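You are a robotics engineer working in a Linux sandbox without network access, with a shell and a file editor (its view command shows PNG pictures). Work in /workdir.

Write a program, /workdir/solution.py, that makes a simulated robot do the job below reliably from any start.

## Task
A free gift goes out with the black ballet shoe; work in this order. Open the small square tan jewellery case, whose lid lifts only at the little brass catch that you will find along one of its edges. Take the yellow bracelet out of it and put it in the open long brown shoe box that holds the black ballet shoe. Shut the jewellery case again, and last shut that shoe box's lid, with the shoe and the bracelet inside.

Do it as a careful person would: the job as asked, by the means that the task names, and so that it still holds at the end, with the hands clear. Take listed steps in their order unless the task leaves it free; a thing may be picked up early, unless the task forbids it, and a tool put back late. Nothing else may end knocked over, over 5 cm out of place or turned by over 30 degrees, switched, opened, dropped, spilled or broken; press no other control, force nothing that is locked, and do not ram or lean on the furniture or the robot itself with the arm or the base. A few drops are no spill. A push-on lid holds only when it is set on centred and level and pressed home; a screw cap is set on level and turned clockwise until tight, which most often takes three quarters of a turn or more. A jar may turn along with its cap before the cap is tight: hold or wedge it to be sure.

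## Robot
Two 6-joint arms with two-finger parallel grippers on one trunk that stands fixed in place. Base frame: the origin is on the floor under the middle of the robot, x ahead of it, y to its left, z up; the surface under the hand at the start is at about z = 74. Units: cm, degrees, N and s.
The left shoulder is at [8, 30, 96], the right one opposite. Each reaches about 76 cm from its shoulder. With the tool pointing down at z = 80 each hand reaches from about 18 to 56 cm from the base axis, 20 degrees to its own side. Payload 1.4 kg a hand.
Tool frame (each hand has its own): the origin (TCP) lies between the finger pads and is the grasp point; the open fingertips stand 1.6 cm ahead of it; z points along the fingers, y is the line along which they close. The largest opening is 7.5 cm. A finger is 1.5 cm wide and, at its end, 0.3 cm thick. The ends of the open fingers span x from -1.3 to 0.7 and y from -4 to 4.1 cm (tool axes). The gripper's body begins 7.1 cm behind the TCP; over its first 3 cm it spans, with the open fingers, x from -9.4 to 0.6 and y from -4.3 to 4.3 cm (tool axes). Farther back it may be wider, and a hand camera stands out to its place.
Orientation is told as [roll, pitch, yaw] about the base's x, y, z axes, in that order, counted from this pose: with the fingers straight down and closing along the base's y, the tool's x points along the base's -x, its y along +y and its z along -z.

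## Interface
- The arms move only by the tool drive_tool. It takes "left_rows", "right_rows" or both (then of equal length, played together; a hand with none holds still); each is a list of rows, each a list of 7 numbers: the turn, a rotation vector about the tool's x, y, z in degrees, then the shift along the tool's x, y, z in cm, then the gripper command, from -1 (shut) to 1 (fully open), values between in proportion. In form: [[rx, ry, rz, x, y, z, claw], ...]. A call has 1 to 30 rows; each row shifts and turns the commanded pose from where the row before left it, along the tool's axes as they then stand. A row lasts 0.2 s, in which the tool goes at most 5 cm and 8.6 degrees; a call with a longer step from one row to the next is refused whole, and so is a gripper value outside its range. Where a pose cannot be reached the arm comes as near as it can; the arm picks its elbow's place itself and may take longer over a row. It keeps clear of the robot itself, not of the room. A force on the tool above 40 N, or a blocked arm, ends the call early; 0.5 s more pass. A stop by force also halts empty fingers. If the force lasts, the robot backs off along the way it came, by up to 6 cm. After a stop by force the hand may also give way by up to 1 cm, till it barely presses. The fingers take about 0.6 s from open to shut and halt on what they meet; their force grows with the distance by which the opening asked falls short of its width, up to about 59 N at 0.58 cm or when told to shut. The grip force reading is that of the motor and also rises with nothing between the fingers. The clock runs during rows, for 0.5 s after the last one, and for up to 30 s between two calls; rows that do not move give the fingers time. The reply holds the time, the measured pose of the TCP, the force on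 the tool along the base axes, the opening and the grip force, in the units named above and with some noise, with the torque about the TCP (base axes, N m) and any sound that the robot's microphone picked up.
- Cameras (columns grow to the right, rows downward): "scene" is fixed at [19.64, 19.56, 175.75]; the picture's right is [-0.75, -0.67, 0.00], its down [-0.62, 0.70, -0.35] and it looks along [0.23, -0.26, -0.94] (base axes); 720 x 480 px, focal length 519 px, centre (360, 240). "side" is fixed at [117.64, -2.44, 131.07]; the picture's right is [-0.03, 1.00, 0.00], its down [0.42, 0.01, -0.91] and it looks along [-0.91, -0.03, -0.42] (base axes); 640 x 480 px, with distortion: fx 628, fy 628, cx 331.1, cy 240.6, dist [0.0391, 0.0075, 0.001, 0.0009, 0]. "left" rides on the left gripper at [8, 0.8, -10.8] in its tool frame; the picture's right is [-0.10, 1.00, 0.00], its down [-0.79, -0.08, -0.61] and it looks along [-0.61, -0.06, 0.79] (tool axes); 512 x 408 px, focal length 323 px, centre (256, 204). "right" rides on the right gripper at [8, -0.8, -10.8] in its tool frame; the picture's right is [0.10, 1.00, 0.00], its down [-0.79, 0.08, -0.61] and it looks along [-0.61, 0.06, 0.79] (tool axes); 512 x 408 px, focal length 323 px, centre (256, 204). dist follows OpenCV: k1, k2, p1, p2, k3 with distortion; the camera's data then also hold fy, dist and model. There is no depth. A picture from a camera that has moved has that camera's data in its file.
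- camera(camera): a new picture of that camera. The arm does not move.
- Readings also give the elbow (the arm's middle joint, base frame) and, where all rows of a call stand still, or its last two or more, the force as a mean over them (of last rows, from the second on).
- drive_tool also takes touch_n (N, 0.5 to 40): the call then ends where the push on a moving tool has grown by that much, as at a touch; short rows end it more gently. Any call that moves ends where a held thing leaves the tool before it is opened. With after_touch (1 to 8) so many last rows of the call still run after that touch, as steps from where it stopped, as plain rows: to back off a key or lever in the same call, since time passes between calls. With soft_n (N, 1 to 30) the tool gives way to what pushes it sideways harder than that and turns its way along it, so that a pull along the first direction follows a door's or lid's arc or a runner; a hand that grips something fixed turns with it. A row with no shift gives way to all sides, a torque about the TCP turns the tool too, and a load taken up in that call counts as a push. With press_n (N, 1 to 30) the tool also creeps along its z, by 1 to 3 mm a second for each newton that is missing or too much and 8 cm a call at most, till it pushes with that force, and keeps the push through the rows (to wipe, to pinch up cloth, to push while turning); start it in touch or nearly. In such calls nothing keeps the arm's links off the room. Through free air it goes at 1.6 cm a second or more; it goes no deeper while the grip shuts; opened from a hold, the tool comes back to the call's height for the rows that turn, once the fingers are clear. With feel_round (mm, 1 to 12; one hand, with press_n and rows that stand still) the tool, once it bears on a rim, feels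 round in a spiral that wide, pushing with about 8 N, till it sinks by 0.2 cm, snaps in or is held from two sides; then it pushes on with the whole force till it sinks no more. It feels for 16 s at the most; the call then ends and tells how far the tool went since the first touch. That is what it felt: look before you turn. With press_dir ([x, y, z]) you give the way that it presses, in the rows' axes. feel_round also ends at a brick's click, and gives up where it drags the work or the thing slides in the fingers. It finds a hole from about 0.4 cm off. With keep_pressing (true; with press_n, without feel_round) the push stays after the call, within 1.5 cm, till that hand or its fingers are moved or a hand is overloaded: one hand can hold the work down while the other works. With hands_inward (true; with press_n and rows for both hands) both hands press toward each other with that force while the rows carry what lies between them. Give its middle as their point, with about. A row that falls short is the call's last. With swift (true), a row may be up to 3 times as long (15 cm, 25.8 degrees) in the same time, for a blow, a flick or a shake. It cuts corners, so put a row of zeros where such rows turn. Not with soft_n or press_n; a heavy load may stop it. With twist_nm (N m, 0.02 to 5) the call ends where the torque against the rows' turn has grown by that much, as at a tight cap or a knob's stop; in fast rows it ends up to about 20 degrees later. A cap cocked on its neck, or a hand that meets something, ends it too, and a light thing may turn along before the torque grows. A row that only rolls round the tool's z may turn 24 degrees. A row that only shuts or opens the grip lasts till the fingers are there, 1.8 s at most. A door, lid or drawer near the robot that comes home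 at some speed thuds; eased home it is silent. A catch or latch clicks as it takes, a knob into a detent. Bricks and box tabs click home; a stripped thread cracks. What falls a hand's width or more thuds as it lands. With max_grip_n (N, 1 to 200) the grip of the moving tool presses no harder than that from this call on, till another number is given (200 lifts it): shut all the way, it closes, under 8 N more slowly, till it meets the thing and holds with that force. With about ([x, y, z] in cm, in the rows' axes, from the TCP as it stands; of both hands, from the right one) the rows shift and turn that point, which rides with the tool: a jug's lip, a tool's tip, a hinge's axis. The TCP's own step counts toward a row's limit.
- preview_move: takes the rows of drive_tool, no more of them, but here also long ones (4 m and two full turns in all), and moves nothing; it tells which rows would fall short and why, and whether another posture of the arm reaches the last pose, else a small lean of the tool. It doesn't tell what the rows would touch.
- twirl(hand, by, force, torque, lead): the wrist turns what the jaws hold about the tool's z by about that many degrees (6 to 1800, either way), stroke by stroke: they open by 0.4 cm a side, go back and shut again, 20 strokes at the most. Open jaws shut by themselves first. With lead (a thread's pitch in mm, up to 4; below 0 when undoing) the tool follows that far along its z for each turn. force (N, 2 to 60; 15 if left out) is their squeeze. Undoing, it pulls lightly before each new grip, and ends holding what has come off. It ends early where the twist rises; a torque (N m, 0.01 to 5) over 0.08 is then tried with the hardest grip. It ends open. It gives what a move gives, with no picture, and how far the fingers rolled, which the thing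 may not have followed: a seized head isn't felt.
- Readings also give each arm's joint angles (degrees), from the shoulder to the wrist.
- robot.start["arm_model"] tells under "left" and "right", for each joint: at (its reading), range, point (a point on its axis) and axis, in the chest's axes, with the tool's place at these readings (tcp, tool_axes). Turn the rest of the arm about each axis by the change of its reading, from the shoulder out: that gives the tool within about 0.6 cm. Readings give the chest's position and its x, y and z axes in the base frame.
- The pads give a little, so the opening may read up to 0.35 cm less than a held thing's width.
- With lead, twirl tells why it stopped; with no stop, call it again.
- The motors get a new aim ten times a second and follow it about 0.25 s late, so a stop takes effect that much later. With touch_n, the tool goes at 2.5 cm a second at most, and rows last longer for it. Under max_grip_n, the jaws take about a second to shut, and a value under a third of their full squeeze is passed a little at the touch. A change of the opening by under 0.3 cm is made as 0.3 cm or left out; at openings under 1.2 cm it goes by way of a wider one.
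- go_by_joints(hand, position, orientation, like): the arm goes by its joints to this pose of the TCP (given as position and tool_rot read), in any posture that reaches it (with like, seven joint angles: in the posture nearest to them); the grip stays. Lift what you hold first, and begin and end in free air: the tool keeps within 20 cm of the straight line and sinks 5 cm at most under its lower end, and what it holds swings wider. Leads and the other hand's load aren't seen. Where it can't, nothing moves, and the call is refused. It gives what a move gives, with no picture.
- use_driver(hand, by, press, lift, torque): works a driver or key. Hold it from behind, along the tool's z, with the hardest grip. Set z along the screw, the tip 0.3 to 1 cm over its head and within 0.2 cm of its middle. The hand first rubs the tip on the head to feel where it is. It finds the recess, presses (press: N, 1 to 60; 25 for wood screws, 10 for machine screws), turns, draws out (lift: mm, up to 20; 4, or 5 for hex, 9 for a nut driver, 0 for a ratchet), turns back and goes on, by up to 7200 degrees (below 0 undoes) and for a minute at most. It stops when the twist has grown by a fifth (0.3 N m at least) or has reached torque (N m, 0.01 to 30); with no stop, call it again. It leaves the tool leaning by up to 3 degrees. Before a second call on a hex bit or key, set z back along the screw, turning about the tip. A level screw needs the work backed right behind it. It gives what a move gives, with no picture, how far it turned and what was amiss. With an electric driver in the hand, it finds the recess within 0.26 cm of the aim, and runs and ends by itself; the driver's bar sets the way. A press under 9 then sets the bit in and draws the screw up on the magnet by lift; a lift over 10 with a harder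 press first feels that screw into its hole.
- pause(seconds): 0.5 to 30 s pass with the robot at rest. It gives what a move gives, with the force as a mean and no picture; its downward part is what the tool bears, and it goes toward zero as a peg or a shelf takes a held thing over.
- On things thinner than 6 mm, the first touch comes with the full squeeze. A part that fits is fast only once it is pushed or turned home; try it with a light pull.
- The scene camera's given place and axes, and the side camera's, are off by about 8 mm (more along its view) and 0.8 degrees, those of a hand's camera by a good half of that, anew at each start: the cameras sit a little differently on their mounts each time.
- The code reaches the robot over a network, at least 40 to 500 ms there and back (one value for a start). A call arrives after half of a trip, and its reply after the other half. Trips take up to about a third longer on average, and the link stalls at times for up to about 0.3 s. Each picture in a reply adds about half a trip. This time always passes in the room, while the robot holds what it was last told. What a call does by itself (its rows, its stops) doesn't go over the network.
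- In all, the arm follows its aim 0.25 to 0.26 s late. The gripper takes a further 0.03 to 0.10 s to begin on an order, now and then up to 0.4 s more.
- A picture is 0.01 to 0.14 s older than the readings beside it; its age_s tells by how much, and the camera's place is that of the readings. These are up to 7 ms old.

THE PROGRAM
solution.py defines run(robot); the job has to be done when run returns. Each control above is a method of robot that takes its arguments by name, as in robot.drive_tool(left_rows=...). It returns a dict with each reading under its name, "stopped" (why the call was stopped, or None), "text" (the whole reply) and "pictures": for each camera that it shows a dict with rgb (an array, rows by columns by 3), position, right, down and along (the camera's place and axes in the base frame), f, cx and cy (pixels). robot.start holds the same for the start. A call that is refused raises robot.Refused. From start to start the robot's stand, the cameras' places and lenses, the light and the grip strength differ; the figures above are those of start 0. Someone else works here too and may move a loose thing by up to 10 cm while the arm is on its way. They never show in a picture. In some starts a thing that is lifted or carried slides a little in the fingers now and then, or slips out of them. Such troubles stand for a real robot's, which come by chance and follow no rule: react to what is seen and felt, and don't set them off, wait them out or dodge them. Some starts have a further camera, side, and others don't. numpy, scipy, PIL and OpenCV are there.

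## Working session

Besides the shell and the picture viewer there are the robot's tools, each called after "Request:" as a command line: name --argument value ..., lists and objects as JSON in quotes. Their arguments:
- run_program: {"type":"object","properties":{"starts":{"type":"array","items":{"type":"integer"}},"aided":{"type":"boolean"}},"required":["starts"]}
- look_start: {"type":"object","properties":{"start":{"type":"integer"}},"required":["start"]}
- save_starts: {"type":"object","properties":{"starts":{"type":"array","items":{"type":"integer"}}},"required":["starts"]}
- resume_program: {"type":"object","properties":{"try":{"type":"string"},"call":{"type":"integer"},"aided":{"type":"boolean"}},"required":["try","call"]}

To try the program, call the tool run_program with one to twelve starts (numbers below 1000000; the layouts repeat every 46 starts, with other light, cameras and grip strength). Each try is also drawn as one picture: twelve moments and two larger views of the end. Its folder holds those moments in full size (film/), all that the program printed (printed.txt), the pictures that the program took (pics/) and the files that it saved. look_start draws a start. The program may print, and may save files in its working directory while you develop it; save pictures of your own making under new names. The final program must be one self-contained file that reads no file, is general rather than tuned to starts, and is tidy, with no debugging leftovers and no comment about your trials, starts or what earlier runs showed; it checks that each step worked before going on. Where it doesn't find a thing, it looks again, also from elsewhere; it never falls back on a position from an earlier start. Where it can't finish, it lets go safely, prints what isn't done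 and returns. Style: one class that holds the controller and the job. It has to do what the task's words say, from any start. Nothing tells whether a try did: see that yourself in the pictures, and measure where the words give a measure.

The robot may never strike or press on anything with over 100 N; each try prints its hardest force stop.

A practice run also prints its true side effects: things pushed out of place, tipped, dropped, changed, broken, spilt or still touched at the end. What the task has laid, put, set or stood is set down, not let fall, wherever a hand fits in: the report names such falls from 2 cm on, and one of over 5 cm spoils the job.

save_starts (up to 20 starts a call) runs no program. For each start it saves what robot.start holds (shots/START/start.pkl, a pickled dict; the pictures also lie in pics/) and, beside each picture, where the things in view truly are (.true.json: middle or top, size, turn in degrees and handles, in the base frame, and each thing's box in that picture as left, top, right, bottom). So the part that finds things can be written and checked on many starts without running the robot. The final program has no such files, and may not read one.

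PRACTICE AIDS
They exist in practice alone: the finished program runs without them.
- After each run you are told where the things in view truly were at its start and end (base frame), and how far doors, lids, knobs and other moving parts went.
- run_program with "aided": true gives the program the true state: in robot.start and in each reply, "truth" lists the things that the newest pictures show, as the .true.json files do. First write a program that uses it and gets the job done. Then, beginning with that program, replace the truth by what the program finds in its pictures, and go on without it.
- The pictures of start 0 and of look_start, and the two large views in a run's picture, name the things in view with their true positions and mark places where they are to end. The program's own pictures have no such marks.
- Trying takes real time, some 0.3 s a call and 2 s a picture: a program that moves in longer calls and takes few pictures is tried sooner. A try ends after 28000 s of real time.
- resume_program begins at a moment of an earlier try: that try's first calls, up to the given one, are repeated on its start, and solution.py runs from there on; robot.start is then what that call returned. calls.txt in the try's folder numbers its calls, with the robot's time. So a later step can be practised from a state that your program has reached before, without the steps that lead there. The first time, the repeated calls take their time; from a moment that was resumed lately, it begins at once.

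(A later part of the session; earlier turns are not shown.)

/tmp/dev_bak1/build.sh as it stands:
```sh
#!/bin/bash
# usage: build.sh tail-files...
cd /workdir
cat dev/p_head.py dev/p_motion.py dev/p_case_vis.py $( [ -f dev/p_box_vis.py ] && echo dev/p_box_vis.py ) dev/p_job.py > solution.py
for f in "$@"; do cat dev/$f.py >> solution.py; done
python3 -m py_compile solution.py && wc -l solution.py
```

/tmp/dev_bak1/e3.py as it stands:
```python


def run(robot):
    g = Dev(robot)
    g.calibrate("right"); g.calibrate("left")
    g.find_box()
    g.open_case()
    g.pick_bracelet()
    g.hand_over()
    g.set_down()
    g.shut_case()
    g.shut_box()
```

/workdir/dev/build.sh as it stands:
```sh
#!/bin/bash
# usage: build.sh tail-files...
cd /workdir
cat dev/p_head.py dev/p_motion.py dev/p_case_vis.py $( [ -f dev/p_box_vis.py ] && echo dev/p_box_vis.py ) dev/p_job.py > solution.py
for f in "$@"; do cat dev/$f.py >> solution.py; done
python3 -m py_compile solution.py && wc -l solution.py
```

```bash
cd /workdir; cat dev/p_job.py; cat dev/p_dev.py dev/e3.py
```

```text
    # ---------------------------------------------------------------- opening the case

    def look_at_case(self, yaw=None):
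        yaw = self.case[3] + 90 if yaw is None else yaw
        return self.look_at("right", self.case[:3] + Z * CASE_RIM, yaw, 30)

    def find_case(self):
        """Finds the shut case and the edge with its catch."""
        for yaw in (90, 0, 45, -60):
            rough = self.search_shut_case(self.view("scene"), np.array([50.0, -10.0, TABLE_Z]), 35)
            if rough is None:
                continue
            self.case = rough.x[:5]
            view = self.look_at_case(yaw)
            fit = self.search_shut_case(view, self.case[:3], 14)
            if fit is None:
                continue
            catch = self.catch_side(self.tilted(view, [*fit.x[5:], 0]), fit.x[:5])
            self.case = self.adopt("right", fit)
            if catch is not None:
                self.case[3] = catch
                return
        raise RuntimeError("the jewellery case or its catch wasn't found")

    def check_case(self):
        """Looks at the case from the front and returns its lid's angle."""
        view = self.look_at_case()
        if not self.track_case(view, (0, 25, 50, 75, 95)):
            self.find_case()
        return self.case[4]

    def lift_by_catch(self):
        """Pinches the catch by its ends and swings the lid part way open."""
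        def pinch(lean, offset=(0, 0, 0)):
            axes = turn(Z * self.case[3]) @ turn(Y * -lean) @ attitude(90, -40)
            return placed(self.case, CATCH + offset) - axes @ [-0.55, 0, 0.75], axes

        def swing(pose, angle):
            hinge, spin = placed(self.case, CASE_HINGE), turn(turn(Z * self.case[3]) @ X * -angle)
            return hinge + spin @ (pose[0] - hinge), spin @ pose[1]

        lean, last = self.choose("right", itertools.product(range(0, 31, 5), (55, 50, 45, 40)),
                                 lambda choice: [swing(pinch(choice[0]), choice[1] + 2)], "open the case")
        print("lean, last", lean, last)
        self.travel("right", *pinch(lean, [0, -3, 8]), opening=5.0)
        for offset in ([0, -1.5, 3.5], [0, -1.2, 0.3]):
            if not (self.arrive("right", *pinch(lean, offset), within=0.3) and self.track_case(self.view("right"), [0])):
                self.shift("right", turn(Z * self.case[3]) @ [0, -2, 6])
                return
        self.arrive("right", *pinch(lean))
        if abs(self.grip("right", 15) - CATCH_WIDTH) < 0.4:
            self.move("right", [swing(self.pose("right"), angle) for angle in np.arange(2.5, last + 1, 2.5)])
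        self.spread("right", 5.0)
        self.shift("right", turn(Z * self.case[3]) @ [0, -5, 4])

    def push_case_open(self):
        """Pushes the raised lid upright with the slanted edge of the shut fingers."""
        def touch(lean, angle, offset=(0, 0, 0)):
            axes = turn(Z * self.case[3]) @ turn(Y * -lean) @ attitude(90, -55)
            edge = swung([0, -CASE_HALF, CASE_RIM], CASE_HINGE, angle)
            return placed(self.case, edge + offset) - axes @ [-1.5, 0, 0], axes

        lid = self.case[4]
        lean = self.choose("right", range(0, 41, 5), lambda lean: [touch(lean, 98)], "open the case")
        self.grip("right", 200)
        self.travel("right", *touch(lean, lid, [0, -5, 3]))
        self.move("right", [touch(lean, lid, [0, -2, -0.7])])
        self.move("right", [touch(lean, angle) for angle in np.arange(lid, 99, 3.0)], step=0.7)
        self.move("right", [touch(lean, 97, [0, -5, 3])])

    def open_case(self):
        self.find_case()
        for _ in range(7):
            if self.case[4] > 85:
                return
            if self.case[4] < 25:
                self.lift_by_catch()
            else:
                self.push_case_open()
            self.check_case()
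        raise RuntimeError("the jewellery case didn't open")

    # ---------------------------------------------------------------- the bracelet

    def pick_bracelet(self, ring, yaw):
        """Takes the lying bracelet by its wall; returns its middle and axes in the tool frame, or None."""
        outward = turn(Z * yaw) @ -Y

        def grasp(lean, height, out=0.0):
            axes = attitude(yaw, -lean)
            tip = ring + outward * (RING_RADIUS + out) + Z * (height - RING_WALL / 2)
            return tip - axes @ FINGERTIP, axes

        lean = self.choose("right", range(10, 31, 5), lambda lean: [grasp(lean, 0), grasp(lean, 15, 2)], "take the bracelet")
        print("lean", lean)
        self.travel("right", *grasp(lean, 15, 2), opening=5.0)
        for height in (7, 3.5):
            self.arrive("right", *grasp(lean, height, 0.3), within=0.3)
            ring, _, share = self.fit_ring(self.view("right"), ring, np.eye(3), [1, 1, 0.2, 0.1, 0.1])
            print("ring", ring, share)
            if share < 0.4:
                self.move("right", [grasp(lean, 15, 2)])
                return None
        self.arrive("right", *grasp(lean, 3.2, 0.1), opening=2.2)
        self.arrive("right", *grasp(lean, 1.6))
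        self.move("right", [grasp(lean, -0.5, -0.1)], step=0.5)
        self.view("right")
        self.grip("right", 30)
        self.view("right")
        axes = self.pose("right")[1]
        self.shift("right", Z * 5, step=0.8)
        self.shift("right", Z * 11 + outward * 2)
        if not self.holds("right"):
            return None
        place, now = self.pose("right")
        middle, ring_axes, share = self.fit_ring(self.view("right"), place + now @ [0, RING_RADIUS, 1.3], now @ axes.T,
                                                 [0.5, 0.5, 0.5, 15, 15])
        print("held", (middle - place) @ now, ring_axes[:, 2] @ now, share)
        return (middle - place) @ now, now.T @ ring_axes

    def hand_over(self, held, held_axes):
        """Passes the bracelet to the left hand, which takes it by its faces on the far side."""
        meeting = placed(self.box, swung([3, -BOX_HALF_WIDTH, BOX_RIM], BOX_HINGE, self.box[4]) + [0, 5.5, 7])

        def offer(angles):
            axes = attitude(*angles)
            return meeting - axes @ held, axes

        def take(giver, back, middle=meeting, ring_axes=None):
            across = -(giver @ held_axes if ring_axes is None else ring_axes)[:, 2]
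            ahead = unit(np.cross(across, np.cross(-giver[:, 1], across)))
            axes = np.c_[np.cross(across, ahead), across, ahead]
            return middle - axes @ (RING_IN_LEFT + Z * back), axes

        choices = [angles for angles in itertools.product((5, 20, -10), (-45, -55, -35), (30, 40, 20, 50))
                   if self.solve("right", *offer(angles)) is not None]
        angles = self.choose("left", choices, lambda angles: [take(attitude(*angles), back) for back in (-2, 7)],
                             "take over the bracelet")
        print("angles", angles)
        self.travel("left", *take(attitude(*angles), 7), opening=6.0)
        before = self.view("left")
        self.travel("right", *offer(angles))
        if not self.holds("right"):
            return False
        place, giver = self.pose("right")
        middle, ring_axes, share = self.fit_offered_ring(before, self.view("left"), place + giver @ held, giver @ held_axes)
        print("left sees", place + giver @ held, middle, (giver @ held_axes)[:, 2], ring_axes[:, 2], share)
        self.arrive("left", *take(giver, 3, middle, ring_axes), within=0.3)
        self.view("left")
        self.arrive("left", *take(giver, 0, middle, ring_axes), within=0.3)
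        self.view("left"); self.view("right")
        self.grip("left", 30)
        if not self.holds("left"):
            return False
        self.spread("right", 2.6)
        self.shift("right", -giver[:, 2] * 4)
        self.view("left")
        self.shift("right", -Y * 10)
        self.look_at_case()
        return True

    # ---------------------------------------------------------------- the shoe box

    def box_yaw(self):
        """Heading of the box's long axis, away from the robot."""
        return (self.box[3] + 90) % 180 - 90

    def look_at_box(self, opening=OPEN):
        return self.look_at("left", placed(self.box, [0, 1, 8]), self.box_yaw(), 40, opening)

    def find_box(self):
        rough = self.search_box(self.view("scene"), np.array([50.0, 10.0, TABLE_Z]), 35).x[:5]
        self.box = np.r_[rough[:2], TABLE_Z, rough[3:]]
        self.shift("left", Z * 9)
        view = self.look_at_box()
        skew = self.skew["left"]
        self.track_box(view, 2.0)
        self.gap = self.widest_gap(self.tilted(view, turn_vector(self.skew["left"] @ skew.T)), self.box)
        twist = turn(Z * (rough[3] - self.box[3]))
        self.skew["left"] = twist @ self.skew["left"]
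        self.box[:4] = *(view["tool"] + twist @ (self.box[:3] - view["tool"])), rough[3]
        print("gap", self.gap, self.box)

    def set_down(self):
        """Stands the bracelet on the box's floor beside the shoe."""
        def pose(lean, height):
            tilt = turn(turn(Z * self.box[3]) @ X * 10 * np.sign(self.gap[1]))
            axes = tilt @ attitude(self.box_yaw(), -lean)
            middle = placed(self.box, self.gap + Z * (RING_RADIUS + RING_WALL / 2)) + tilt @ Z * height
            return middle - axes @ RING_IN_LEFT, axes

        lean = self.choose("left", range(10, 41, 5), lambda lean: [pose(lean, 0), pose(lean, 13)], "lower the bracelet")
        place, axes = self.pose("left")
        above = placed(self.box, [3, 0, 0])[:2] - (place + axes @ RING_IN_LEFT)[:2]
        self.move("left", [(place + Z * 3, axes), (place + [*above, 3], axes)])
        self.travel("left", *pose(lean, 13))
        for height in (11.5, 6):
            self.arrive("left", *pose(lean, height), within=0.3)
            if not self.holds("left") or not self.track_box(self.view("left"), 1.0):
                return False
            self.arrive("left", *pose(lean, height), within=0.3)
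        self.move("left", [pose(lean, 0)], step=0.6)
        self.view("left")
        self.spread("left", 1.9)
        self.view("left")
        self.move("left", [pose(lean, 3)], step=0.8)
        self.move("left", [pose(lean, 13)])
        self.track_box(self.look_at_box(), 1.5)
        return True

    # ---------------------------------------------------------------- shutting the lids

    def push_shut(self, hand, state, hinge, edge, force):
        """Brings the shut fingers behind an open lid, whose outer edge this is, and eases it home."""
        tilt = turn(turn(Z * state[3]) @ X * 15)
        top, contact = swung(edge, hinge, state[4]), edge + Y * 2
        behind = top + [0, 3.5, -2.2]

        def pose(lean, point):
            axes = tilt @ attitude((state[3] + 90) % 180 - 90, -lean)
            return placed(state, point) - axes @ FINGERTIP, axes

        approach = [top + [0, -2, 4], top + [0, 4, 3.5], behind]
        lean = self.choose(hand, range(10, 51, 5), lambda lean: [pose(lean, point) for point in approach + [contact]],
                           "shut a lid")
        print("lean", lean)
        self.grip(hand, 200)
        self.travel(hand, *pose(lean, approach[0]))
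        self.move(hand, [pose(lean, point) for point in approach[1:]], step=1.5)
        arc = [swung(contact, hinge, angle) for angle in np.arange(state[4], 0, -3)]
        self.move(hand, [pose(lean, point) for point in arc + [contact - Z * 0.3]], step=0.7)
        self.move(hand, [], wait=8, press_n=force, press_dir=list(-Z @ self.pose(hand)[1]))
        print("tip", local(state, self.pose(hand)[0] + self.pose(hand)[1] @ FINGERTIP), contact)
        self.move(hand, [pose(lean, contact + Z * 12)])

    def shut_case(self):
        self.check_case()
        self.push_shut("right", self.case, CASE_HINGE, np.array([0, -CASE_HALF, CASE_RIM + CASE_LID]), 15)
        self.check_case()

    def shut_box(self):
        self.push_shut("left", self.box, BOX_HINGE, BOX_HINGE + [3, -BOX_LID_WIDTH, 0.2], 6)
        self.look_at_box()


import pickle
np.set_printoptions(precision=2, suppress=True, linewidth=200)


class Spy:
    def __init__(s, robot):
        s.r, s.start, s.Refused, s.truth, s.n = robot, robot.start, robot.Refused, robot.start.get("truth"), 0

    def __getattr__(s, name):
        def call(**kw):
            out = getattr(s.r, name)(**kw)
            s.n += 1
            s.last = out
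            if out.get("truth"):
                s.truth = out["truth"]
            if name != "camera":
                extra = [x for x in out["text"].split("\n") if not x.startswith(("left_", "right_", "time", "chest", "stops so far")) and "joints allow" not in x]
                if extra:
                    print("    TEXT", extra)
            return out
        return call


class Dev(GiftPacker):
    verbose = True

    def __init__(s, robot):
        super().__init__(Spy(robot))
        s.k = 0
        s.insettle = False

    def arrive(s, hand, place, axes, *a, **kw):
        s.insettle = True
        n = s.robot.n
        out = super().arrive(hand, place, axes, *a, **kw)
        s.insettle = False
        if s.verbose:
            print(f"  #{s.robot.n} arrive {hand[0]} x{s.robot.n - n}", s.pose(hand)[0], "err", s.pose(hand)[0] - place, "w", s.width(hand), out)
        return out

    def move(s, hand, path, *a, **kw):
        goal = path[-1] if len(path) else s.pose(hand)
        out = super().move(hand, path, *a, **kw)
        e = motion(goal, s.pose(hand))
        if out or (s.verbose and not s.insettle) or np.linalg.norm(e[:3]) > 1:
            print(f"  #{s.robot.n} t{s.state['time']} {hand[0]}", s.pose(hand)[0].round(1), "err", e[:3].round(1), round(np.linalg.norm(e[3:]), 1),
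                  "F", np.round(s.state[hand + "_ft_force"]), "w", s.width(hand), s.state[hand + "_grasp_force"], out or "")
        return out

    def view(s, camera):
        v = super().view(camera)
        s.k += 1
        d = dict(v, rgb=np.asarray(s.robot.last["pictures"][camera]["rgb"]), gains=s.gains[camera], gap=s.gap, free=v["free"].astype(np.uint8), camera=camera,
                 truth=s.robot.last.get("truth"), case=None if s.case is None else s.case.copy(),
                 box=None if s.box is None else s.box.copy(), poses={h: s.pose(h) for h in s.model}, skew=dict(s.skew))
        pickle.dump(d, open(f"v{s.k:02d}_{camera}.pkl", "wb"))
        tr = [(t["name"].replace("jewelry ", "").replace("long shoe ", ""), t["centre"], t.get("now", t.get("tilt")), t.get("yaw"))
              for t in s.robot.last.get("truth") or [] if t["name"].startswith(("jewelry", "brac", "long")) and "centre" in t]
        print(f" VIEW {s.k} #{s.robot.n} {camera}", tr)
        return v

    def thing(s, name):
        return [t for t in s.robot.start["truth"] if t["name"] == name and "top" not in t][0]


def logged(name):
    def method(s, *a, **kw):
        if name in STEPS:
            print("==", name)
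        out = getattr(GiftPacker, name)(s, *a, **kw) if not isinstance(GiftPacker.__dict__[name], staticmethod) else getattr(GiftPacker, name)(*a, **kw)
        if name not in STEPS:
            print("  ->", name, out)
        return out
    return method


STEPS = [n for n in ("find_case", "check_case", "lift_by_catch", "push_case_open", "pick_bracelet", "hand_over", "find_box",
                     "set_down", "shut_case", "shut_box", "push_shut", "find_bracelet", "check_box") if hasattr(GiftPacker, n)]
for n in STEPS + [n for n in ("calibrate", "fit_case", "catch_side", "track_case", "track_box", "search_ring", "fit_box", "choose_gap") if hasattr(GiftPacker, n)]:
    setattr(Dev, n, logged(n))


def run(robot):
    import sys, traceback
    real, sys.stdout = sys.stdout, open("log.txt", "w")
    g = Dev(robot)
    try:
        g.calibrate("right"); g.calibrate("left")
        g.find_box()
        g.open_case()
        ring = g.search_ring(g.view("right"), g.case[:3] + Z * (CASE_FLOOR + RING_WALL / 2), 3)
        held = g.pick_bracelet(ring, g.case[3] - 45)
        if held is None or not g.hand_over(*held) or not g.set_down():
            for _ in range(2):
                g.robot.pause(seconds=1); g.view("scene")
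            raise RuntimeError("trouble")
        g.shut_case()
        g.shut_box()
    except Exception:
        traceback.print_exc(file=sys.stdout)
        print("FAILED", traceback.format_exc().splitlines()[-1], file=real)
    sys.stdout.close(); sys.stdout = real
```

```bash
cd /workdir; ls runs; ls runs/012* | head -50; cat dev/t6.py dev/dbg.py dev/vv.py dev/pl.sh dev/key.sh; cat shots/0/pics/*scene*.true.json | head -150
```

```text
004_start1
005_start1
006_start1
007_start2
008_start2
009_start0
009_start1
009_start3
010_start0
010_start1
010_start2
010_start3
010_start5
010_start6
011_start2
012_start10
012_start11
012_start2
012_start4
012_start5
012_start7
runs/012_start10:
calls.txt
film
film.png
log.txt
pics
printed.txt
solution.py
v01_right.pkl
v02_left.pkl
v03_scene.pkl
v04_left.pkl
v05_scene.pkl
v06_right.pkl
v07_right.pkl
v08_right.pkl
v09_right.pkl
v10_right.pkl
v11_right.pkl
v12_right.pkl
v13_right.pkl
v14_right.pkl
v15_right.pkl
v16_right.pkl
v17_left.pkl
v18_left.pkl
v19_left.pkl
v20_left.pkl
v21_right.pkl
v22_left.pkl
v23_right.pkl
v24_left.pkl
v25_left.pkl
v26_left.pkl
v27_left.pkl
v28_left.pkl
v29_right.pkl
v30_right.pkl
v31_left.pkl

runs/012_start11:
calls.txt
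film
film.png
log.txt
pics
printed.txt
solution.py
v01_right.pkl
v02_left.pkl
import pickle,json,time
src=''.join(open(f'dev/{n}.py').read() for n in('p_head','p_motion','p_case_vis','p_box_vis','p_job'));exec(src)
np.set_printoptions(precision=2,suppress=True,linewidth=200)
class Fake:
    def __init__(s,st): s.start=st;s.pics=dict(st['pictures'])
    def camera(s,camera): return {'pictures':s.pics}
if __name__=='__main__':
  errs=[]
  for n in range(46):
    st=pickle.load(open(f'shots/{n}/start.pkl','rb'));g=GiftPacker(Fake(st))
    tr=[t for t in json.load(open(f'shots/{n}/pics/000_scene.true.json'))['things'] if t['name']=='jewelry case'][0]['centre']
    t=time.time();ok=[g.calibrate(h) for h in('right','left')]
    v=g.view('scene');f=g.search_shut_case(v,np.array([50,-10,74.]),45)
    if f is None: print(n,'none');continue
    y=g.catch_side(v,f[:5]);errs.append(f[:4]-[*tr[:2],74,0])
    if not all(ok) or y is None or abs(y)>5: print(n,ok,errs[-1],y,round(time.time()-t,1))
  print(np.std(errs,0),np.abs(errs).max(0))
def draw_case(g,view,x,k=2):
    im=cv2.resize(view['rgb'][:,:,::-1].clip(0,255).astype(np.uint8),None,fx=k,fy=k,interpolation=cv2.INTER_CUBIC)
    v=g.tilted(view,[*x[5:7],0]) if len(x)>5 else view
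    half=np.array([5.,5,0])
    for P in (chamfered(-half,half+Z*CASE_RIM),swung(chamfered(Z*CASE_RIM-half,half+Z*(CASE_RIM+CASE_LID)),CASE_HINGE,x[4])):
        u=((project(v,placed(x,P))+.5)*k).astype(np.int32);cv2.polylines(im,[cv2.convexHull(u)],True,(0,255,0))
    return im
def draw_pts(view,P,k=1,im=None,col=(0,0,255)):
    if im is None: im=cv2.resize(view['rgb'][:,:,::-1].clip(0,255).astype(np.uint8),None,fx=k,fy=k)
    for u in (project(view,P)+.5)*k:
        if abs(u).max()<5000: cv2.circle(im,tuple(u.astype(int)),1,col,-1)
    return im
def draw_box(g,view,x,k=1):
    im=cv2.resize(view['rgb'][:,:,::-1].clip(0,255).astype(np.uint8),None,fx=k,fy=k,interpolation=cv2.INTER_CUBIC)
    v=g.tilted(view,[*x[5:7],0]) if len(x)>5 else view
    for P,N in g.box_outline(v,x[:5]):
        for u,n in zip(P,N):
            if abs(u).max()<3000: cv2.line(im,tuple(((u+.5)*k).astype(int)),tuple(((u+.5+3*n)*k).astype(int)),(0,255,0))
    return im
def load(run,k,s='*'):
    import glob
    d=pickle.load(open(glob.glob(f'/workdir/runs/{run:03d}_start{s}/v{k:02d}_*.pkl')[0],'rb'))
    d['raw']=d['rgb'];d['rgb']=cv2.GaussianBlur((d['rgb']*d.get('gains',1)).astype(np.float32),(0,0),0.7);d['free']=d['free'].astype(np.float32)
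    return d
def truth(d,name):
    t=[t for t in d['truth'] or [] if t['name']==name and 'centre' in t]
    return t[0] if t else None
def packer(n=1):
    return GiftPacker(Fake(pickle.load(open(f'/workdir/shots/{n}/start.pkl','rb'))))
# usage: vv.py run[:start] out cols scale k...   montage of saved views
import sys,glob,pickle,cv2,numpy as np
from mont import mont
r,_,s=sys.argv[1].partition(':')
run=glob.glob(f'/workdir/runs/{int(r):03d}_start{s or "*"}')[0]
ks=sys.argv[5:]
fs=[glob.glob(f'{run}/v{int(k):02d}_*.pkl')[0] for k in ks] if ks else sorted(glob.glob(f'{run}/v*.pkl'))
ims=[np.ascontiguousarray(pickle.load(open(f,'rb'))['rgb'][:,:,::-1]) for f in fs]
mont(ims,int(sys.argv[3]),sys.argv[2],float(sys.argv[4]),[f.split('/')[-1][:-4] for f in fs])
#!/bin/bash
# compact log of a run
sed -E "s/np\.(float64|int64)//g; s/array//g; s/ +/ /g; s/Fit\(x=//; s/share=\((0\.[0-9]{2})[0-9]*\)/sh \1/; s/support=//; s/\('box( lid)?', \[[^]]*\], (120\.0, None|0, -96\.0)\),? ?//g; s/[(),']//g" /workdir/runs/$(printf %03d $1)_start${2:-*}/log.txt | cut -c1-220
#!/bin/bash
# key lines of each start of a run
for d in /workdir/runs/$(printf %03d $1)_start*; do s=${d##*start}; echo "## $s"
/workdir/dev/pl.sh $1 $s | grep -E "^(held|left sees|tip|gap|ring|Runtime|angles)|TEXT|False|None$" | cut -c1-140 | tr '\n' '|'; echo
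/workdir/dev/pl.sh $1 $s | grep -o "bracelet \[[^]]*\] [0-9]*" | uniq | tail -3 | tr '\n' '|'; echo
/workdir/dev/pl.sh $1 $s | grep -oE " w (0\.[3-9]|1\.[0-3])[0-9]*" | uniq | tr -d '\nw'; echo
done
{"time_s": 0.0, "things": [{"name": "jewelry case lid", "centre": [53.0, -25.1, 78.0], "handles": [[53.0, -30.4, 77.4]], "moves": "turns", "axis": [-1.0, 0.0, 0.0], "pivot": [53.0, -20.0, 76.8], "now": -0.0, "shut_open": [0.0, 100.0], "box": [355, 124, 420, 184]}, {"name": "long shoe box", "top": [46.9, 11.2, 74.3], "size": [11.8, 28.2], "yaw": -96.0}, {"name": "long shoe box lid", "centre": [46.0, 1.4, 90.6], "handles": [[45.7, -0.9, 96.1]], "moves": "turns", "axis": [1.0, -0.1, 0.0], "pivot": [46.3, 4.8, 84.3], "now": 120.0, "shut_open": [0.0, 150.0], "box": [261, 162, 394, 321]}, {"name": "slide sandal", "centre": [49.9, 25.4, 87.5], "size": [9.5, 25.4, 6.0], "yaw": -91.0, "tilt": 0, "foot_top_z": [84.5, 90.5], "box": [157, 280, 277, 390]}, {"name": "jewelry case", "centre": [53.0, -25.0, 75.4], "size": [10.0, 10.0, 2.8], "yaw": 0.0, "tilt": 0, "foot_top_z": [74.0, 76.8], "box": [355, 155, 419, 190]}, {"name": "narrow shoe box lid", "centre": [52.3, 25.6, 84.2], "handles": [[52.6, 30.5, 83.5]], "moves": "turns", "axis": [1.0, -0.05, 0.0], "pivot": [52.0, 19.6, 84.3], "now": -0.0, "shut_open": [0.0, 150.0], "box": [133, 247, 287, 391]}, {"name": "narrow shoe box", "centre": [52.3, 24.9, 79.1], "size": [10.6, 30.0, 10.2], "yaw": -93.0, "tilt": 0, "foot_top_z": [74.0, 84.2], "box": [194, 263, 294, 398]}, {"name": "sneaker", "centre": [54.3, 39.9, 92.8], "size": [17.8, 26.8, 11.7], "yaw": -87.0, "tilt": 0, "foot_top_z": [87.0, 98.7], "box": [30, 321, 182, 448]}, {"name": "long shoe box", "centre": [46.1, 11.3, 79.1], "size": [12.8, 30.8, 10.2], "yaw": -96.0, "tilt": 0, "foot_top_z":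 [74.0, 84.2], "box": [208, 211, 365, 379]}, {"name": "ballet shoe", "centre": [46.9, 10.9, 77.4], "size": [7.6, 23.6, 6.1], "yaw": -90.0, "tilt": 0, "foot_top_z": [74.3, 80.4], "box": [243, 252, 340, 342]}, {"name": "small carton lid", "centre": [55.8, 43.2, 86.8], "handles": [[56.0, 33.1, 86.0]], "moves": "turns", "axis": [-1.0, -0.02, 0.0], "pivot": [55.6, 54.6, 86.8], "now": -0.0, "shut_open": [0.0, 150.0], "box": [14, 282, 190, 480]}, {"name": "small carton", "centre": [55.8, 44.0, 80.3], "size": [21.2, 33.0, 12.7], "yaw": -89.0, "tilt": 0, "foot_top_z": [74.0, 86.7], "box": [98, 289, 202, 480]}, {"name": "UV shoe sanitizer start key", "centre": [69.4, -52.0, 79.6], "handles": [[69.0, -52.0, 79.8]], "moves": "slides", "axis": [0.85, 0.0, -0.52], "now": -0.0, "shut_open": [0.0, 0.5], "box": [404, 24, 416, 38]}, {"name": "ballet shoe", "centre": [62.0, 52.6, 90.9], "size": [7.9, 23.9, 7.8], "yaw": -88.0, "tilt": 0, "foot_top_z": [87.0, 94.8], "box": [0, 351, 89, 467]}]}
```

View /workdir/start0/pics/000_scene.png

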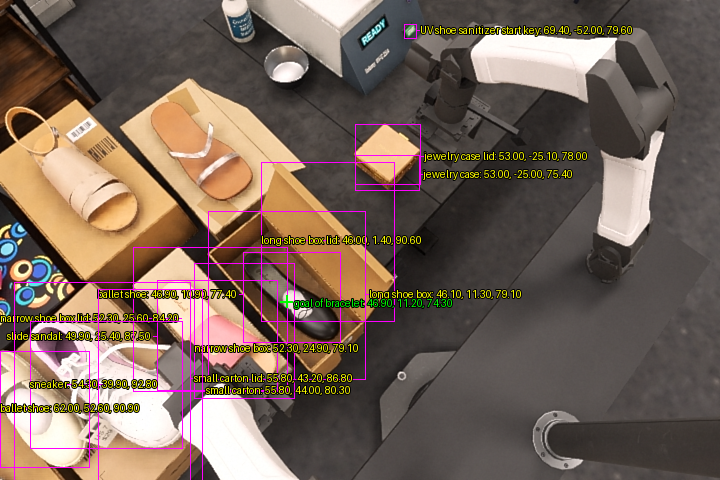

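View /workdir/runs/012_start10/film.png

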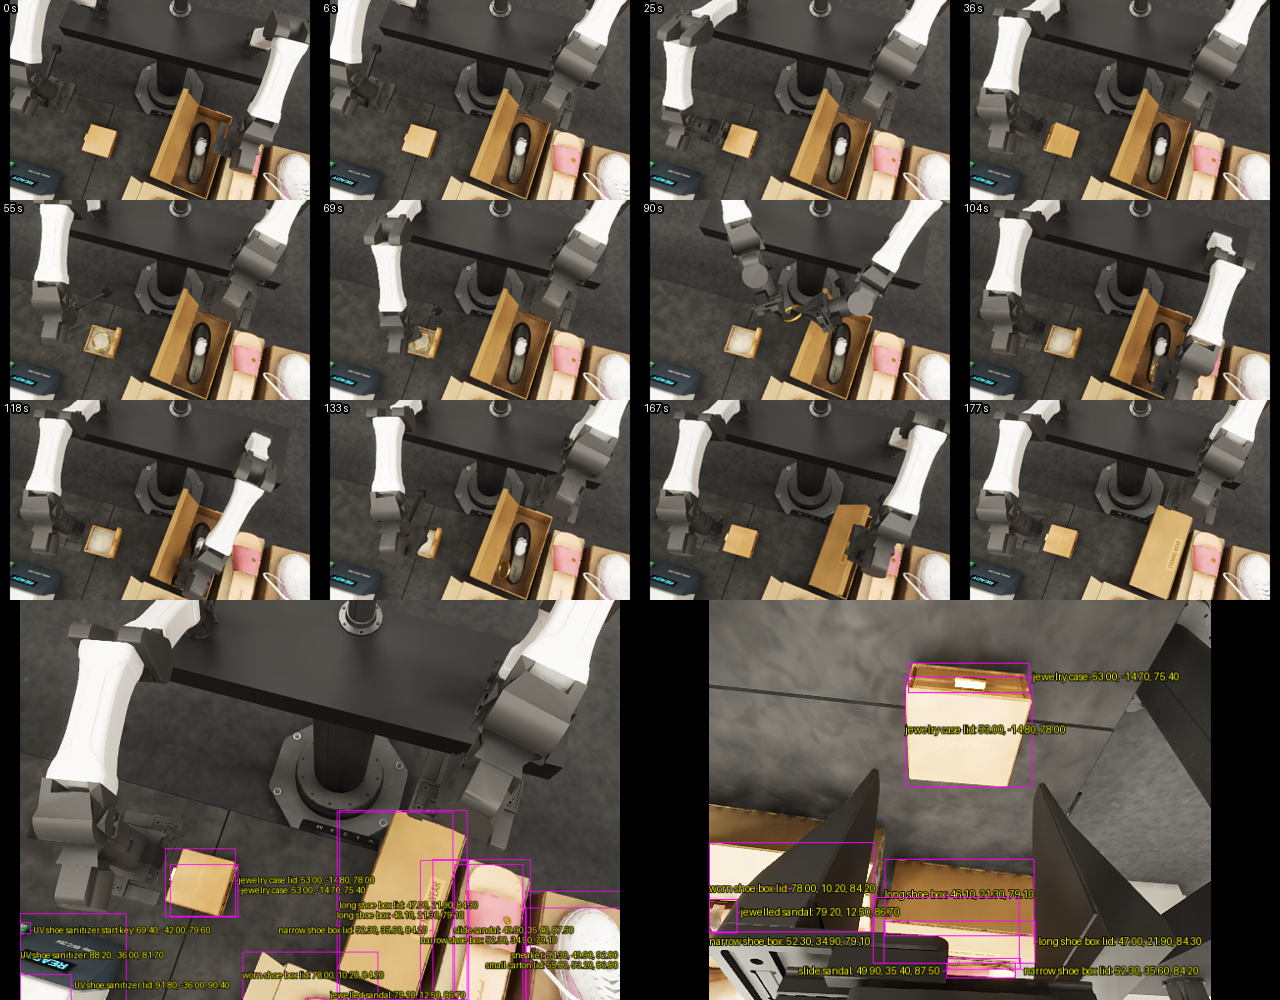

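```bash
cd /workdir; dev/pl.sh 12 10 | head -220; cat runs/012_start10/printed.txt | head -30
```

```text
 VIEW 1 #1 right [case lid [53.0 -15.1 78.0] -0.0 None case [53.0 -15.0 75.4] 0 0.0]
 -> calibrate True
 VIEW 2 #2 left [case lid [53.0 -15.1 78.0] -0.0 None case [53.0 -15.0 75.4] 0 0.0]
 -> calibrate True
== find_box
 VIEW 3 #3 scene [case lid [53.0 -15.1 78.0] -0.0 None case [53.0 -15.0 75.4] 0 0.0]
 -> fit_box [ 48.97 20.95 74.3  -4.51 103.77 0.  0. ] sh 0.72 82.5
 -> fit_box [ 49.01 20.93 74.45 175.49 122.21 0.  0. ] sh 0.87 116.5
 -> fit_box [ 48.97 20.95 74.3  -4.51 103.77 0.  0. ] sh 0.72 82.5
 -> fit_box [ 49.01 20.93 74.45 175.49 122.21 0.  0. ] sh 0.87 116.5
 #4 t3.3 l [39.4 30. 97.5] err [-0.3 -0. -0.1] 0.1 F [ 1. 1. -2.] w 7.49 0.0 
 #5 t5.1 l [ 35.5 22. 104.9] err [ 0.2 0. -0.1] 0.2 F [4. 0. 2.] w 7.49 0.1 
 VIEW 4 #6 left [case lid [53.0 -15.1 78.0] -0.0 None case [53.0 -15.0 75.4] 0 0.0 ]
 -> fit_box [ 46.99 22.47 73.82 176.71 122.62 3.39 -1.76] sh 0.98 101.5
 -> fit_box [ 46.99 22.47 73.82 176.71 122.62 3.39 -1.76] sh 0.98 101.5
 -> track_box True
gap [-8. 3.8 0.3] [ 47. 22.23 73.82 175.49 122.62]
== find_case
 VIEW 5 #7 scene [case lid [53.0 -15.1 78.0] -0.0 None case [53.0 -15.0 75.4] 0 0.0 ]
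 -> fit_case [ 55.91 -15.55 74.25 1.31 0.  0.  0. ] sh 0.84 62.0
 #8 t12.7 r [ 53.5 -20.1 92.8] err [-0.1 0. -0.1] 0.1 F [3. 1. 2.] w 7.49 0.0 
 VIEW 6 #9 right [case lid [53.0 -15.1 78.0] -0.0 None case [53.0 -15.0 75.4] 0 0.0 ]
 -> fit_case [ 53.17 -14.62 74.92 -0.6  0.  0.11 3.41] sh 0.99 104.75
 -> catch_side -0.6038127249352101
== lift_by_catch
lean last 0 45
 #10 t15.4 r [ 53.2 -23.9 86.9] err [0.1 0. 0.4] 0.5 F [5. 0. 1.] w 5.02 0.0 
 #11 arrive r x1 [ 53.03 -22.4 81.76] err [-0.05 0.05 -0.28] w 5.02 True
 VIEW 7 #12 right [case lid [53.0 -15.1 78.0] -0.0 None case [53.0 -15.0 75.4] 0 0.0 ]
 -> fit_case [ 52.88 -14.87 74.06 -0.21 0.  0.17 -0.92] sh 0.96 111.0
 -> track_case True
 #13 arrive r x1 [ 52.97 -22.39 77.98] err [ 0.12 0.01 -0. ] w 5.02 True
 VIEW 8 #14 right [case lid [53.0 -15.1 78.0] -0.0 None case [53.0 -15.0 75.4] 0 0.0 ]
 -> fit_case [ 52.87 -14.77 74.08 -0.46 0.  0.38 -0.23] sh 0.74 68.5
 -> track_case True
 #18 arrive r x4 [ 52.69 -21.22 77.39] err [-0.13 -0.13 -0.31] w 5.02 True
 #19 t24.8 r [ 52.7 -21.2 77.3] err [ 0. 0. -0.1] 0.2 F [-0. 1. 1.] w 2.57 13.1 
 #20 t29.1 r [ 52.6 -17.3 85.6] err [-0.1 0.2 0.3] 0.8 F [-9. -4. -0.] w 2.54 12.6 
 #21 t30.7 r [ 52.7 -17.4 85.4] err [ 0.1 -0. -0.2] 0.2 F [4. 1. 0.] w 5.05 0.0 
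 #22 t31.9 r [ 52.6 -22.4 89.4] err [-0. -0. -0.] 0.3 F [10. 3. 0.] w 5.05 0.1 
== check_case
 #23 t33.3 r [ 53.3 -21.9 92.6] err [0.1 0.1 0.7] 0.8 F [5. 1. 0.] w 7.46 0.1 
 VIEW 9 #24 right [case lid [52.8 -12.9 81.1] 42.7 None bracelet [52.8 -15.0 74.9] 0 -89.0 case [52.8 -15.0 75.4] 0 0.0 ]
 -> fit_case [ 53.05 -14.51 74.36 -0.01 -9.93 0.15 0.79] sh 0.87 105.25
 -> fit_case [ 53.12 -15.48 74.28 -0.01 42.41 -2.9  0.56] sh 0.82 95.5
 -> fit_case [ 53.02 -14.59 74.41 -0.12 45.57 -0.02 0.93] sh 0.83 103.75
 -> fit_case [ 53.14 -14.47 74.44 -0.02 76.27 0.42 0.51] sh 0.44 58.75
 -> fit_case [ 53.13 -14.48 74.44 -0.02 94.77 0.38 0.53] sh 0.43 56.5
 -> track_case True
== push_case_open
 #25 t36.2 r [ 53.3 -22. 92.5] err [-0. -0. -0.2] 0.1 F [ 1. 2. -1.] w 0.0 40.0 
 #26 t38.8 r [ 52.9 -22.5 86. ] err [-0.1 -0. -0.1] 0.9 F [ 3. -1. -0.] w 0.0 40.1 
 #27 t39.8 r [ 52.9 -19.6 82. ] err [-0.1 -0.2 -0.4] 0.5 F [-0. -0. 2.] w 0.0 40.2 
 #28 t44.6 r [53.1 -9.3 85.9] err [ 0.1 -0. 0. ] 0.6 F [ 8. -1. -1.] w 0.0 39.8 
 #29 t45.8 r [ 52.9 -14. 89.1] err [-0.1 0.2 0.2] 0.5 F [ 7. -0. -2.] w 0.0 40.6 
== check_case
 #30 t48.6 r [ 53.4 -21.9 92.1] err [ 0. -0. -0.1] 0.5 F [-3. -1. -1.] w 7.49 0.0 
 VIEW 10 #31 right [case lid [52.7 -8.0 81.7] 96.8 None bracelet [52.9 -14.8 74.9] 0 -89.0 case [52.8 -14.8 75.4] 0 1.0 ]
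 -> fit_case [ 52.95 -15.09 74.28 0.37 -9.85 -2.47 0.18] sh 0.78 91.25
 -> fit_case [ 52.97 -13.75 73.33 0.25 -2.42 0.23 0.16] sh 0.90 88.5
 -> fit_case [ 52.99 -14.41 74.37 0.26 96.53 -0.22 0.08] sh 0.81 148.75
 -> fit_case [ 52.99 -14.43 74.36 0.26 97.23 -0.31 0.07] sh 0.83 154.75
 -> fit_case [ 52.99 -14.44 74.35 0.26 97.28 -0.34 0.06] sh 0.83 154.75
 -> track_case True
 VIEW 11 #32 right [case lid [52.7 -8.0 81.7] 96.8 None bracelet [52.9 -14.8 74.9] 0 -89.0 case [52.8 -14.8 75.4] 0 1.0 ]
 -> search_ring [ 53.09 -14.48 75.16]
== pick_bracelet
lean 10
 #33 t55.5 r [ 49.6 -18. 91.2] err [ 0.2 -0. -0.1] 0.5 F [-1. -1. -2.] w 5.02 0.0 
 #35 arrive r x2 [ 50.55 -16.82 83.14] err [-0.06 -0.08 -0.16] w 5.02 True
 VIEW 12 #36 right [case lid [52.7 -8.0 81.7] 96.8 None bracelet [52.9 -14.8 74.9] 0 -89.0 case [52.8 -14.8 75.4] 0 1.0 ]
ring [ 53.1 -14.42 75.16] 0.7083333333333334
 #37 arrive r x1 [ 50.49 -16.62 79.98] err [-0.13 0.06 0.18] w 5.02 True
 VIEW 13 #38 right [case lid [52.7 -8.0 81.7] 96.8 None bracelet [52.9 -14.8 74.9] 0 -89.0 case [52.8 -14.8 75.4] 0 1.0 ]
ring [ 53.05 -14.19 75.05] 0.6119402985074627
 #42 arrive r x4 [ 50.75 -16.31 79.31] err [ 0.03 -0.01 -0.09] w 2.21 True
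 #44 arrive r x2 [ 50.84 -16.21 77.78] err [ 0.05 0.02 -0.02] w 2.21 True
 #45 t66.0 r [ 50.8 -16.1 76.3] err [-0.1 0.1 0.6] 0.4 F [-3. -1. 4.] w 2.21 0.2 
 VIEW 14 #46 right [case lid [52.7 -8.0 81.7] 96.8 None bracelet [52.9 -14.8 74.9] 0 -89.0 case [52.8 -14.8 75.4] 0 1.0 ]
 #47 t68.8 r [ 50.8 -16.1 76.3] err [ 0. -0. 0.] 0.1 F [-3. -1. 5.] w 0.99 30.5 
 VIEW 15 #48 right [case lid [52.8 -7.9 81.7] 96.9 None bracelet [52.8 -14.8 74.9] 0 -88.0 case [53.0 -14.7 75.4] 0 1.0 ]
 #49 t70.9 r [ 50.6 -16.2 80.2] err [-0.2 -0.1 -1.1] 0.9 F [ 0. 0. -2.] w 0.99 30.4 
 #50 t72.5 r [ 49.1 -17.6 91.4] err [-0.1 -0. 0.2] 0.3 F [ 0. 1. -3.] w 0.99 30.2 
 VIEW 16 #51 right [case lid [52.8 -7.9 81.7] 96.9 None bracelet [51.0 -16.0 89.8] 1 -88.0 case [53.0 -14.7 75.4] 0 1.0 ]
held [0.2 2.94 0.92] [-0.26 -0.06 -0.96] 0.6166666666666667
== hand_over
angles 5 -45 30
 #52 t76.4 l [ 38. 11.7 105.9] err [ 0.3 -0.1 0. ] 0.4 F [ 3. -1. 3.] w 6.01 0.0 
 VIEW 17 #53 left [case lid [52.8 -7.9 81.7] 96.9 None bracelet [51.1 -16.0 89.8] 1 -88.0 case [53.0 -14.7 75.4] 0 1.0 ]
 #54 t81.5 r [ 43.5 0.6 101.4] err [ 0. -0.2 -0.2] 0.5 F [ 1. -0. -1.] w 0.99 30.1 
 VIEW 18 #55 left [case lid [52.8 -7.9 81.7] 96.9 None bracelet [43.2 2.8 100.1] 42 -26.0 case [53.0 -14.7 75.4] 0 1.0 ]
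left sees [ 42.58 3.57 101.74] [43.29 2.98 99.66] [-0.34 -0.56 0.76] [-0.42 -0.54 0.73] 0.8452380952380952
 #57 arrive l x2 [ 40.25 7.92 101.72] err [-0.13 -0.09 0.02] w 6.01 True
 VIEW 19 #58 left [case lid [52.8 -7.9 81.7] 96.9 None bracelet [43.2 2.9 100.2] 42 -26.0 case [53.0 -14.7 75.4] 0 1.0]
 #59 arrive l x1 [ 41.6 5.6 100.59] err [-0.08 0.07 -0.03] w 6.01 True
 VIEW 20 #60 left [case lid [52.8 -7.9 81.7] 96.9 None bracelet [43.2 2.9 100.2] 42 -26.0 case [53.0 -14.7 75.4] 0 1.0]
 VIEW 21 #61 right [case lid [52.8 -7.9 81.7] 96.9 None bracelet [43.2 2.9 100.2] 42 -26.0 case [53.0 -14.7 75.4] 0 1.0]
 #62 t89.7 l [ 41.8 5.5 100.8] err [ 0.2 -0.1 0.2] 0.2 F [-3. 2. 1.] w 0.69 41.2 
 #63 t91.4 r [ 43.4 0.7 101.5] err [0. 0. 0.] 0.0 F [ 1. 0. -0.] w 2.57 0.1 
 #64 t92.4 r [ 41.3 -1.5 104.6] err [0.2 0. 0.6] 1.0 F [1. 1. 0.] w 2.57 0.1 
 VIEW 22 #65 left [case lid [52.8 -7.9 81.7] 96.9 None bracelet [43.2 2.9 100.1] 42 -27.0 case [53.0 -14.7 75.4] 0 1.0]
 #66 t94.1 r [ 41.2 -11.5 104.7] err [-0.1 -0. 0.1] 0.1 F [4. 2. 2.] w 2.57 0.1 
 #67 t98.3 r [ 53.3 -21.6 91.7] err [-0.1 0.1 -0.5] 0.4 F [-5. -2. -0.] w 7.49 0.0 
 VIEW 23 #68 right [case lid [52.8 -7.9 81.7] 96.9 None bracelet [43.2 2.9 100.1] 42 -27.0 case [53.0 -14.7 75.4] 0 1.0 ]
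== set_down
 #69 t101.1 l [ 42.4 25. 103.5] err [ 0. -0. -0.3] 0.6 F [-4. -4. -2.] w 0.69 40.4 
 #70 t104.2 l [53.8 20.7 93.8] err [-0. -0. 0.6] 0.8 F [-4. 1. -0.] w 0.69 41.0 
 #73 arrive l x3 [53.86 20.29 91.98] err [ 0.09 -0.12 0.16] w 0.69 True
 VIEW 24 #74 left [case lid [52.8 -7.9 81.7] 96.9 None bracelet [54.7 19.6 89.2] 76 -13.0 case [53.0 -14.7 75.4] 0 1.0]
 -> fit_box [ 47.23 21.18 73.91 175.28 122.11 -0.58 -0.55] sh 0.96 50.5
 -> fit_box [ 47.23 21.18 73.91 175.27 122.11 -0.57 -0.57] sh 0.94 49.25
 -> track_box True
 #76 arrive l x2 [53.88 19.38 91.74] err [-0.11 0.05 -0.17] w 0.69 True
 #77 arrive l x1 [54.02 18.35 86.41] err [ 0.11 -0.02 -0.08] w 0.69 True
 VIEW 25 #78 left [case lid [52.8 -7.9 81.7] 96.9 None bracelet [54.8 17.6 83.5] 77 -14.0 case [53.0 -14.7 75.4] 0 1.0]
 -> fit_box [ 47.03 21.23 74.09 175.16 121.93 0.4  0.82] share=1.0 33.0
 -> fit_box [ 47.03 21.23 74.09 175.16 121.93 0.4  0.82] share=1.0 33.0
 -> track_box True
 #80 arrive l x2 [53.76 18.26 86.8 ] err [ 0.05 -0.15 0.13] w 0.69 True
 #81 t115.8 l [53.8 17.5 81.3] err [0.2 0.1 0.6] 0.5 F [ 0. -0. 2.] w 0.69 40.5 
 VIEW 26 #82 left [case lid [52.8 -7.9 81.7] 96.9 None bracelet [54.8 16.8 78.6] 76 -14.0 case [53.0 -14.7 75.4] 0 1.0]
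 #83 t117.5 l [53.8 17.5 81.2] err [-0.1 0. -0.1] 0.2 F [-3. 1. 1.] w 1.91 0.0 
 VIEW 27 #84 left [case lid [52.8 -7.9 81.7] 96.9 None bracelet [54.4 17.1 77.4] 73 -12.0 case [53.0 -14.7 75.4] 0 1.0]
 #85 t119.1 l [53.7 17.9 83.7] err [ 0.1 -0. -0. ] 0.3 F [ 7. -2. -1.] w 1.91 0.2 
 #86 t120.7 l [53.7 19.3 93.5] err [-0.1 -0.3 -0.1] 0.6 F [-8. 0. -4.] w 1.91 0.0 
 #87 t123.2 l [ 33.6 22.7 105.6] err [0.2 0.4 0.6] 0.3 F [ 5. -0. 3.] w 7.49 0.1 
 VIEW 28 #88 left [case lid [52.8 -7.9 81.7] 96.9 None bracelet [54.5 17.4 77.2] 61 -9.0 case [53.0 -14.7 75.4] 0 1.0 ]
 -> fit_box [ 47.17 21.56 73.81 175.45 122.35 -1.42 -0.53] sh 0.91 108.5
 -> fit_box [ 47.17 21.56 73.81 175.45 122.35 -1.42 -0.53] sh 0.92 109.75
 -> track_box True
== shut_case
== check_case
 #89 t124.9 r [ 53.2 -21.7 91.8] err [-0.2 -0.1 -0.4] 0.7 F [-3. -0. -3.] w 7.49 0.1 
 VIEW 29 #90 right [case lid [52.8 -7.9 81.7] 96.9 None bracelet [54.5 17.4 77.2] 61 -9.0 case [53.0 -14.7 75.4] 0 1.0 ]
 -> fit_case [ 53.15 -15.25 74.34 0.39 -9.85 -2.2  0.1 ] sh 0.76 89.75
 -> fit_case [ 53.16 -13.95 73.26 0.31 -1.75 0.27 0.08] sh 0.86 83.5
 -> fit_case [ 53.19 -14.07 74.55 0.35 94.29 1.86 -0.03] sh 0.72 131.5
 -> fit_case [ 53.19 -14.53 74.45 0.34 97.11 0.24 -0.03] sh 0.87 168.5
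 -> fit_case [ 53.19 -14.54 74.44 0.34 97.17 0.22 -0.03] sh 0.87 168.5
 -> track_case True
== push_shut
lean 15
 #91 t127.8 r [ 53.3 -21.8 92.1] err [ 0. -0. 0.3] 0.7 F [-2. 0. -2.] w 0.0 35.4 
 #92 t132.6 r [53.1 -9.1 91.6] err [ 0.2 0.1 -0.8] 0.6 F [6. 2. 1.] w 0.0 35.3 
 #93 t134.8 r [52.7 -3.8 86. ] err [-0.1 -0.1 -0.3] 0.6 F [4. 2. 1.] w 0.0 35.5 
 #95 t144.0 r [ 53.2 -17.8 81.2] err [0.3 0.1 1.3] 1.6 F [1. 1. 1.] w 0.0 35.7 
 TEXT [heard: thud]
 #96 t146.2 r [ 53.3 -17.7 80.2] err [ 0. 0.1 -0.9] 1.3 F [-8. -1. 12.] w 0.0 35.2 
tip [ 0.38 -2.73 4.34] [ 0. -3. 4.25]
 #97 t147.8 r [ 52.8 -17.8 89.3] err [-0.1 0.1 -2.8] 1.6 F [-1. -1. -2.] w 0.0 35.1 
== check_case
 #98 t152.2 r [ 53.9 -21.6 92.3] err [0.2 0.1 0.1] 0.6 F [-13. -3. -4.] w 7.49 0.1 
 VIEW 30 #99 right [case lid [53.0 -14.8 78.0] -0.0 None bracelet [54.5 17.4 77.2] 61 -9.0 case [53.0 -14.7 75.4] 0 1.0 ]
 -> fit_case [ 53.17 -14.54 74.41 0.65 1.84 -0.69 -0.11] sh 0.99 107.75
 -> fit_case [ 53.17 -14.55 74.37 0.66 2.13 -0.79 -0.12] sh 0.99 107.75
 -> fit_case [ 53.18 -13.79 74.33 0.67 17.34 1.48 -0.1 ] sh 0.66 65.75
 -> fit_case [ 53.08 -15.47 75.99 0.46 75.  -1.34 0.25] sh 0.35 40.5
 -> fit_case [ 53.11 -15.34 76.02 0.49 102.09 -0.86 0.14] sh 0.37 45.5
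 -> track_case True
== shut_box
== push_shut
lean 10
 #100 t155.1 l [ 33.5 22.6 105.6] err [0. 0. 0.] 0.2 F [3. 0. 2.] w 0.0 35.4 
 #101 t157.7 l [ 43.2 10.5 100.1] err [ 0.1 -0.2 -0.5] 0.8 F [-7. 2. -5.] w 0.0 35.3 
 #102 t159.9 l [42.8 5.1 94.6] err [0.1 0. 0.2] 0.7 F [ 4. -3. 2.] w 0.0 35.6 
 TEXT [heard: thud]
 #104 t171.0 l [44.2 26.8 86.2] err [-0.2 -0. 0.7] 0.4 F [2. 2. 8.] w 0.0 34.6 
 #105 t173.2 l [44.2 26.8 86.2] err [ 0. -0. -0.] 0.4 F [1. 0. 7.] w 0.0 35.0 
tip [ 3.18 -4.59 10.87] [ 3. -4.65 10.5 ]
 #106 t174.8 l [44.3 26.7 97. ] err [-0.1 -0.1 -0.8] 0.4 F [-6. 0. -3.] w 0.0 35.6 
 #107 t176.4 l [ 33.6 22.7 104.6] err [ 0.1 0.1 -0.2] 0.3 F [ 3. -0. 2.] w 7.49 0.0 
 VIEW 31 #108 left [case lid [53.0 -14.8 78.0] -0.0 None box lid [47.0 21.9 84.3] -0.0 None case [53.0 -14.7 75.4] 0 1.0 box [46.1 21.3 79.1] 0 -95.0]
```

```bash
cd /workdir; dev/build.sh p_dev e3; cp -r dev /tmp/dev_bak2
```

```text
1064 solution.py
```

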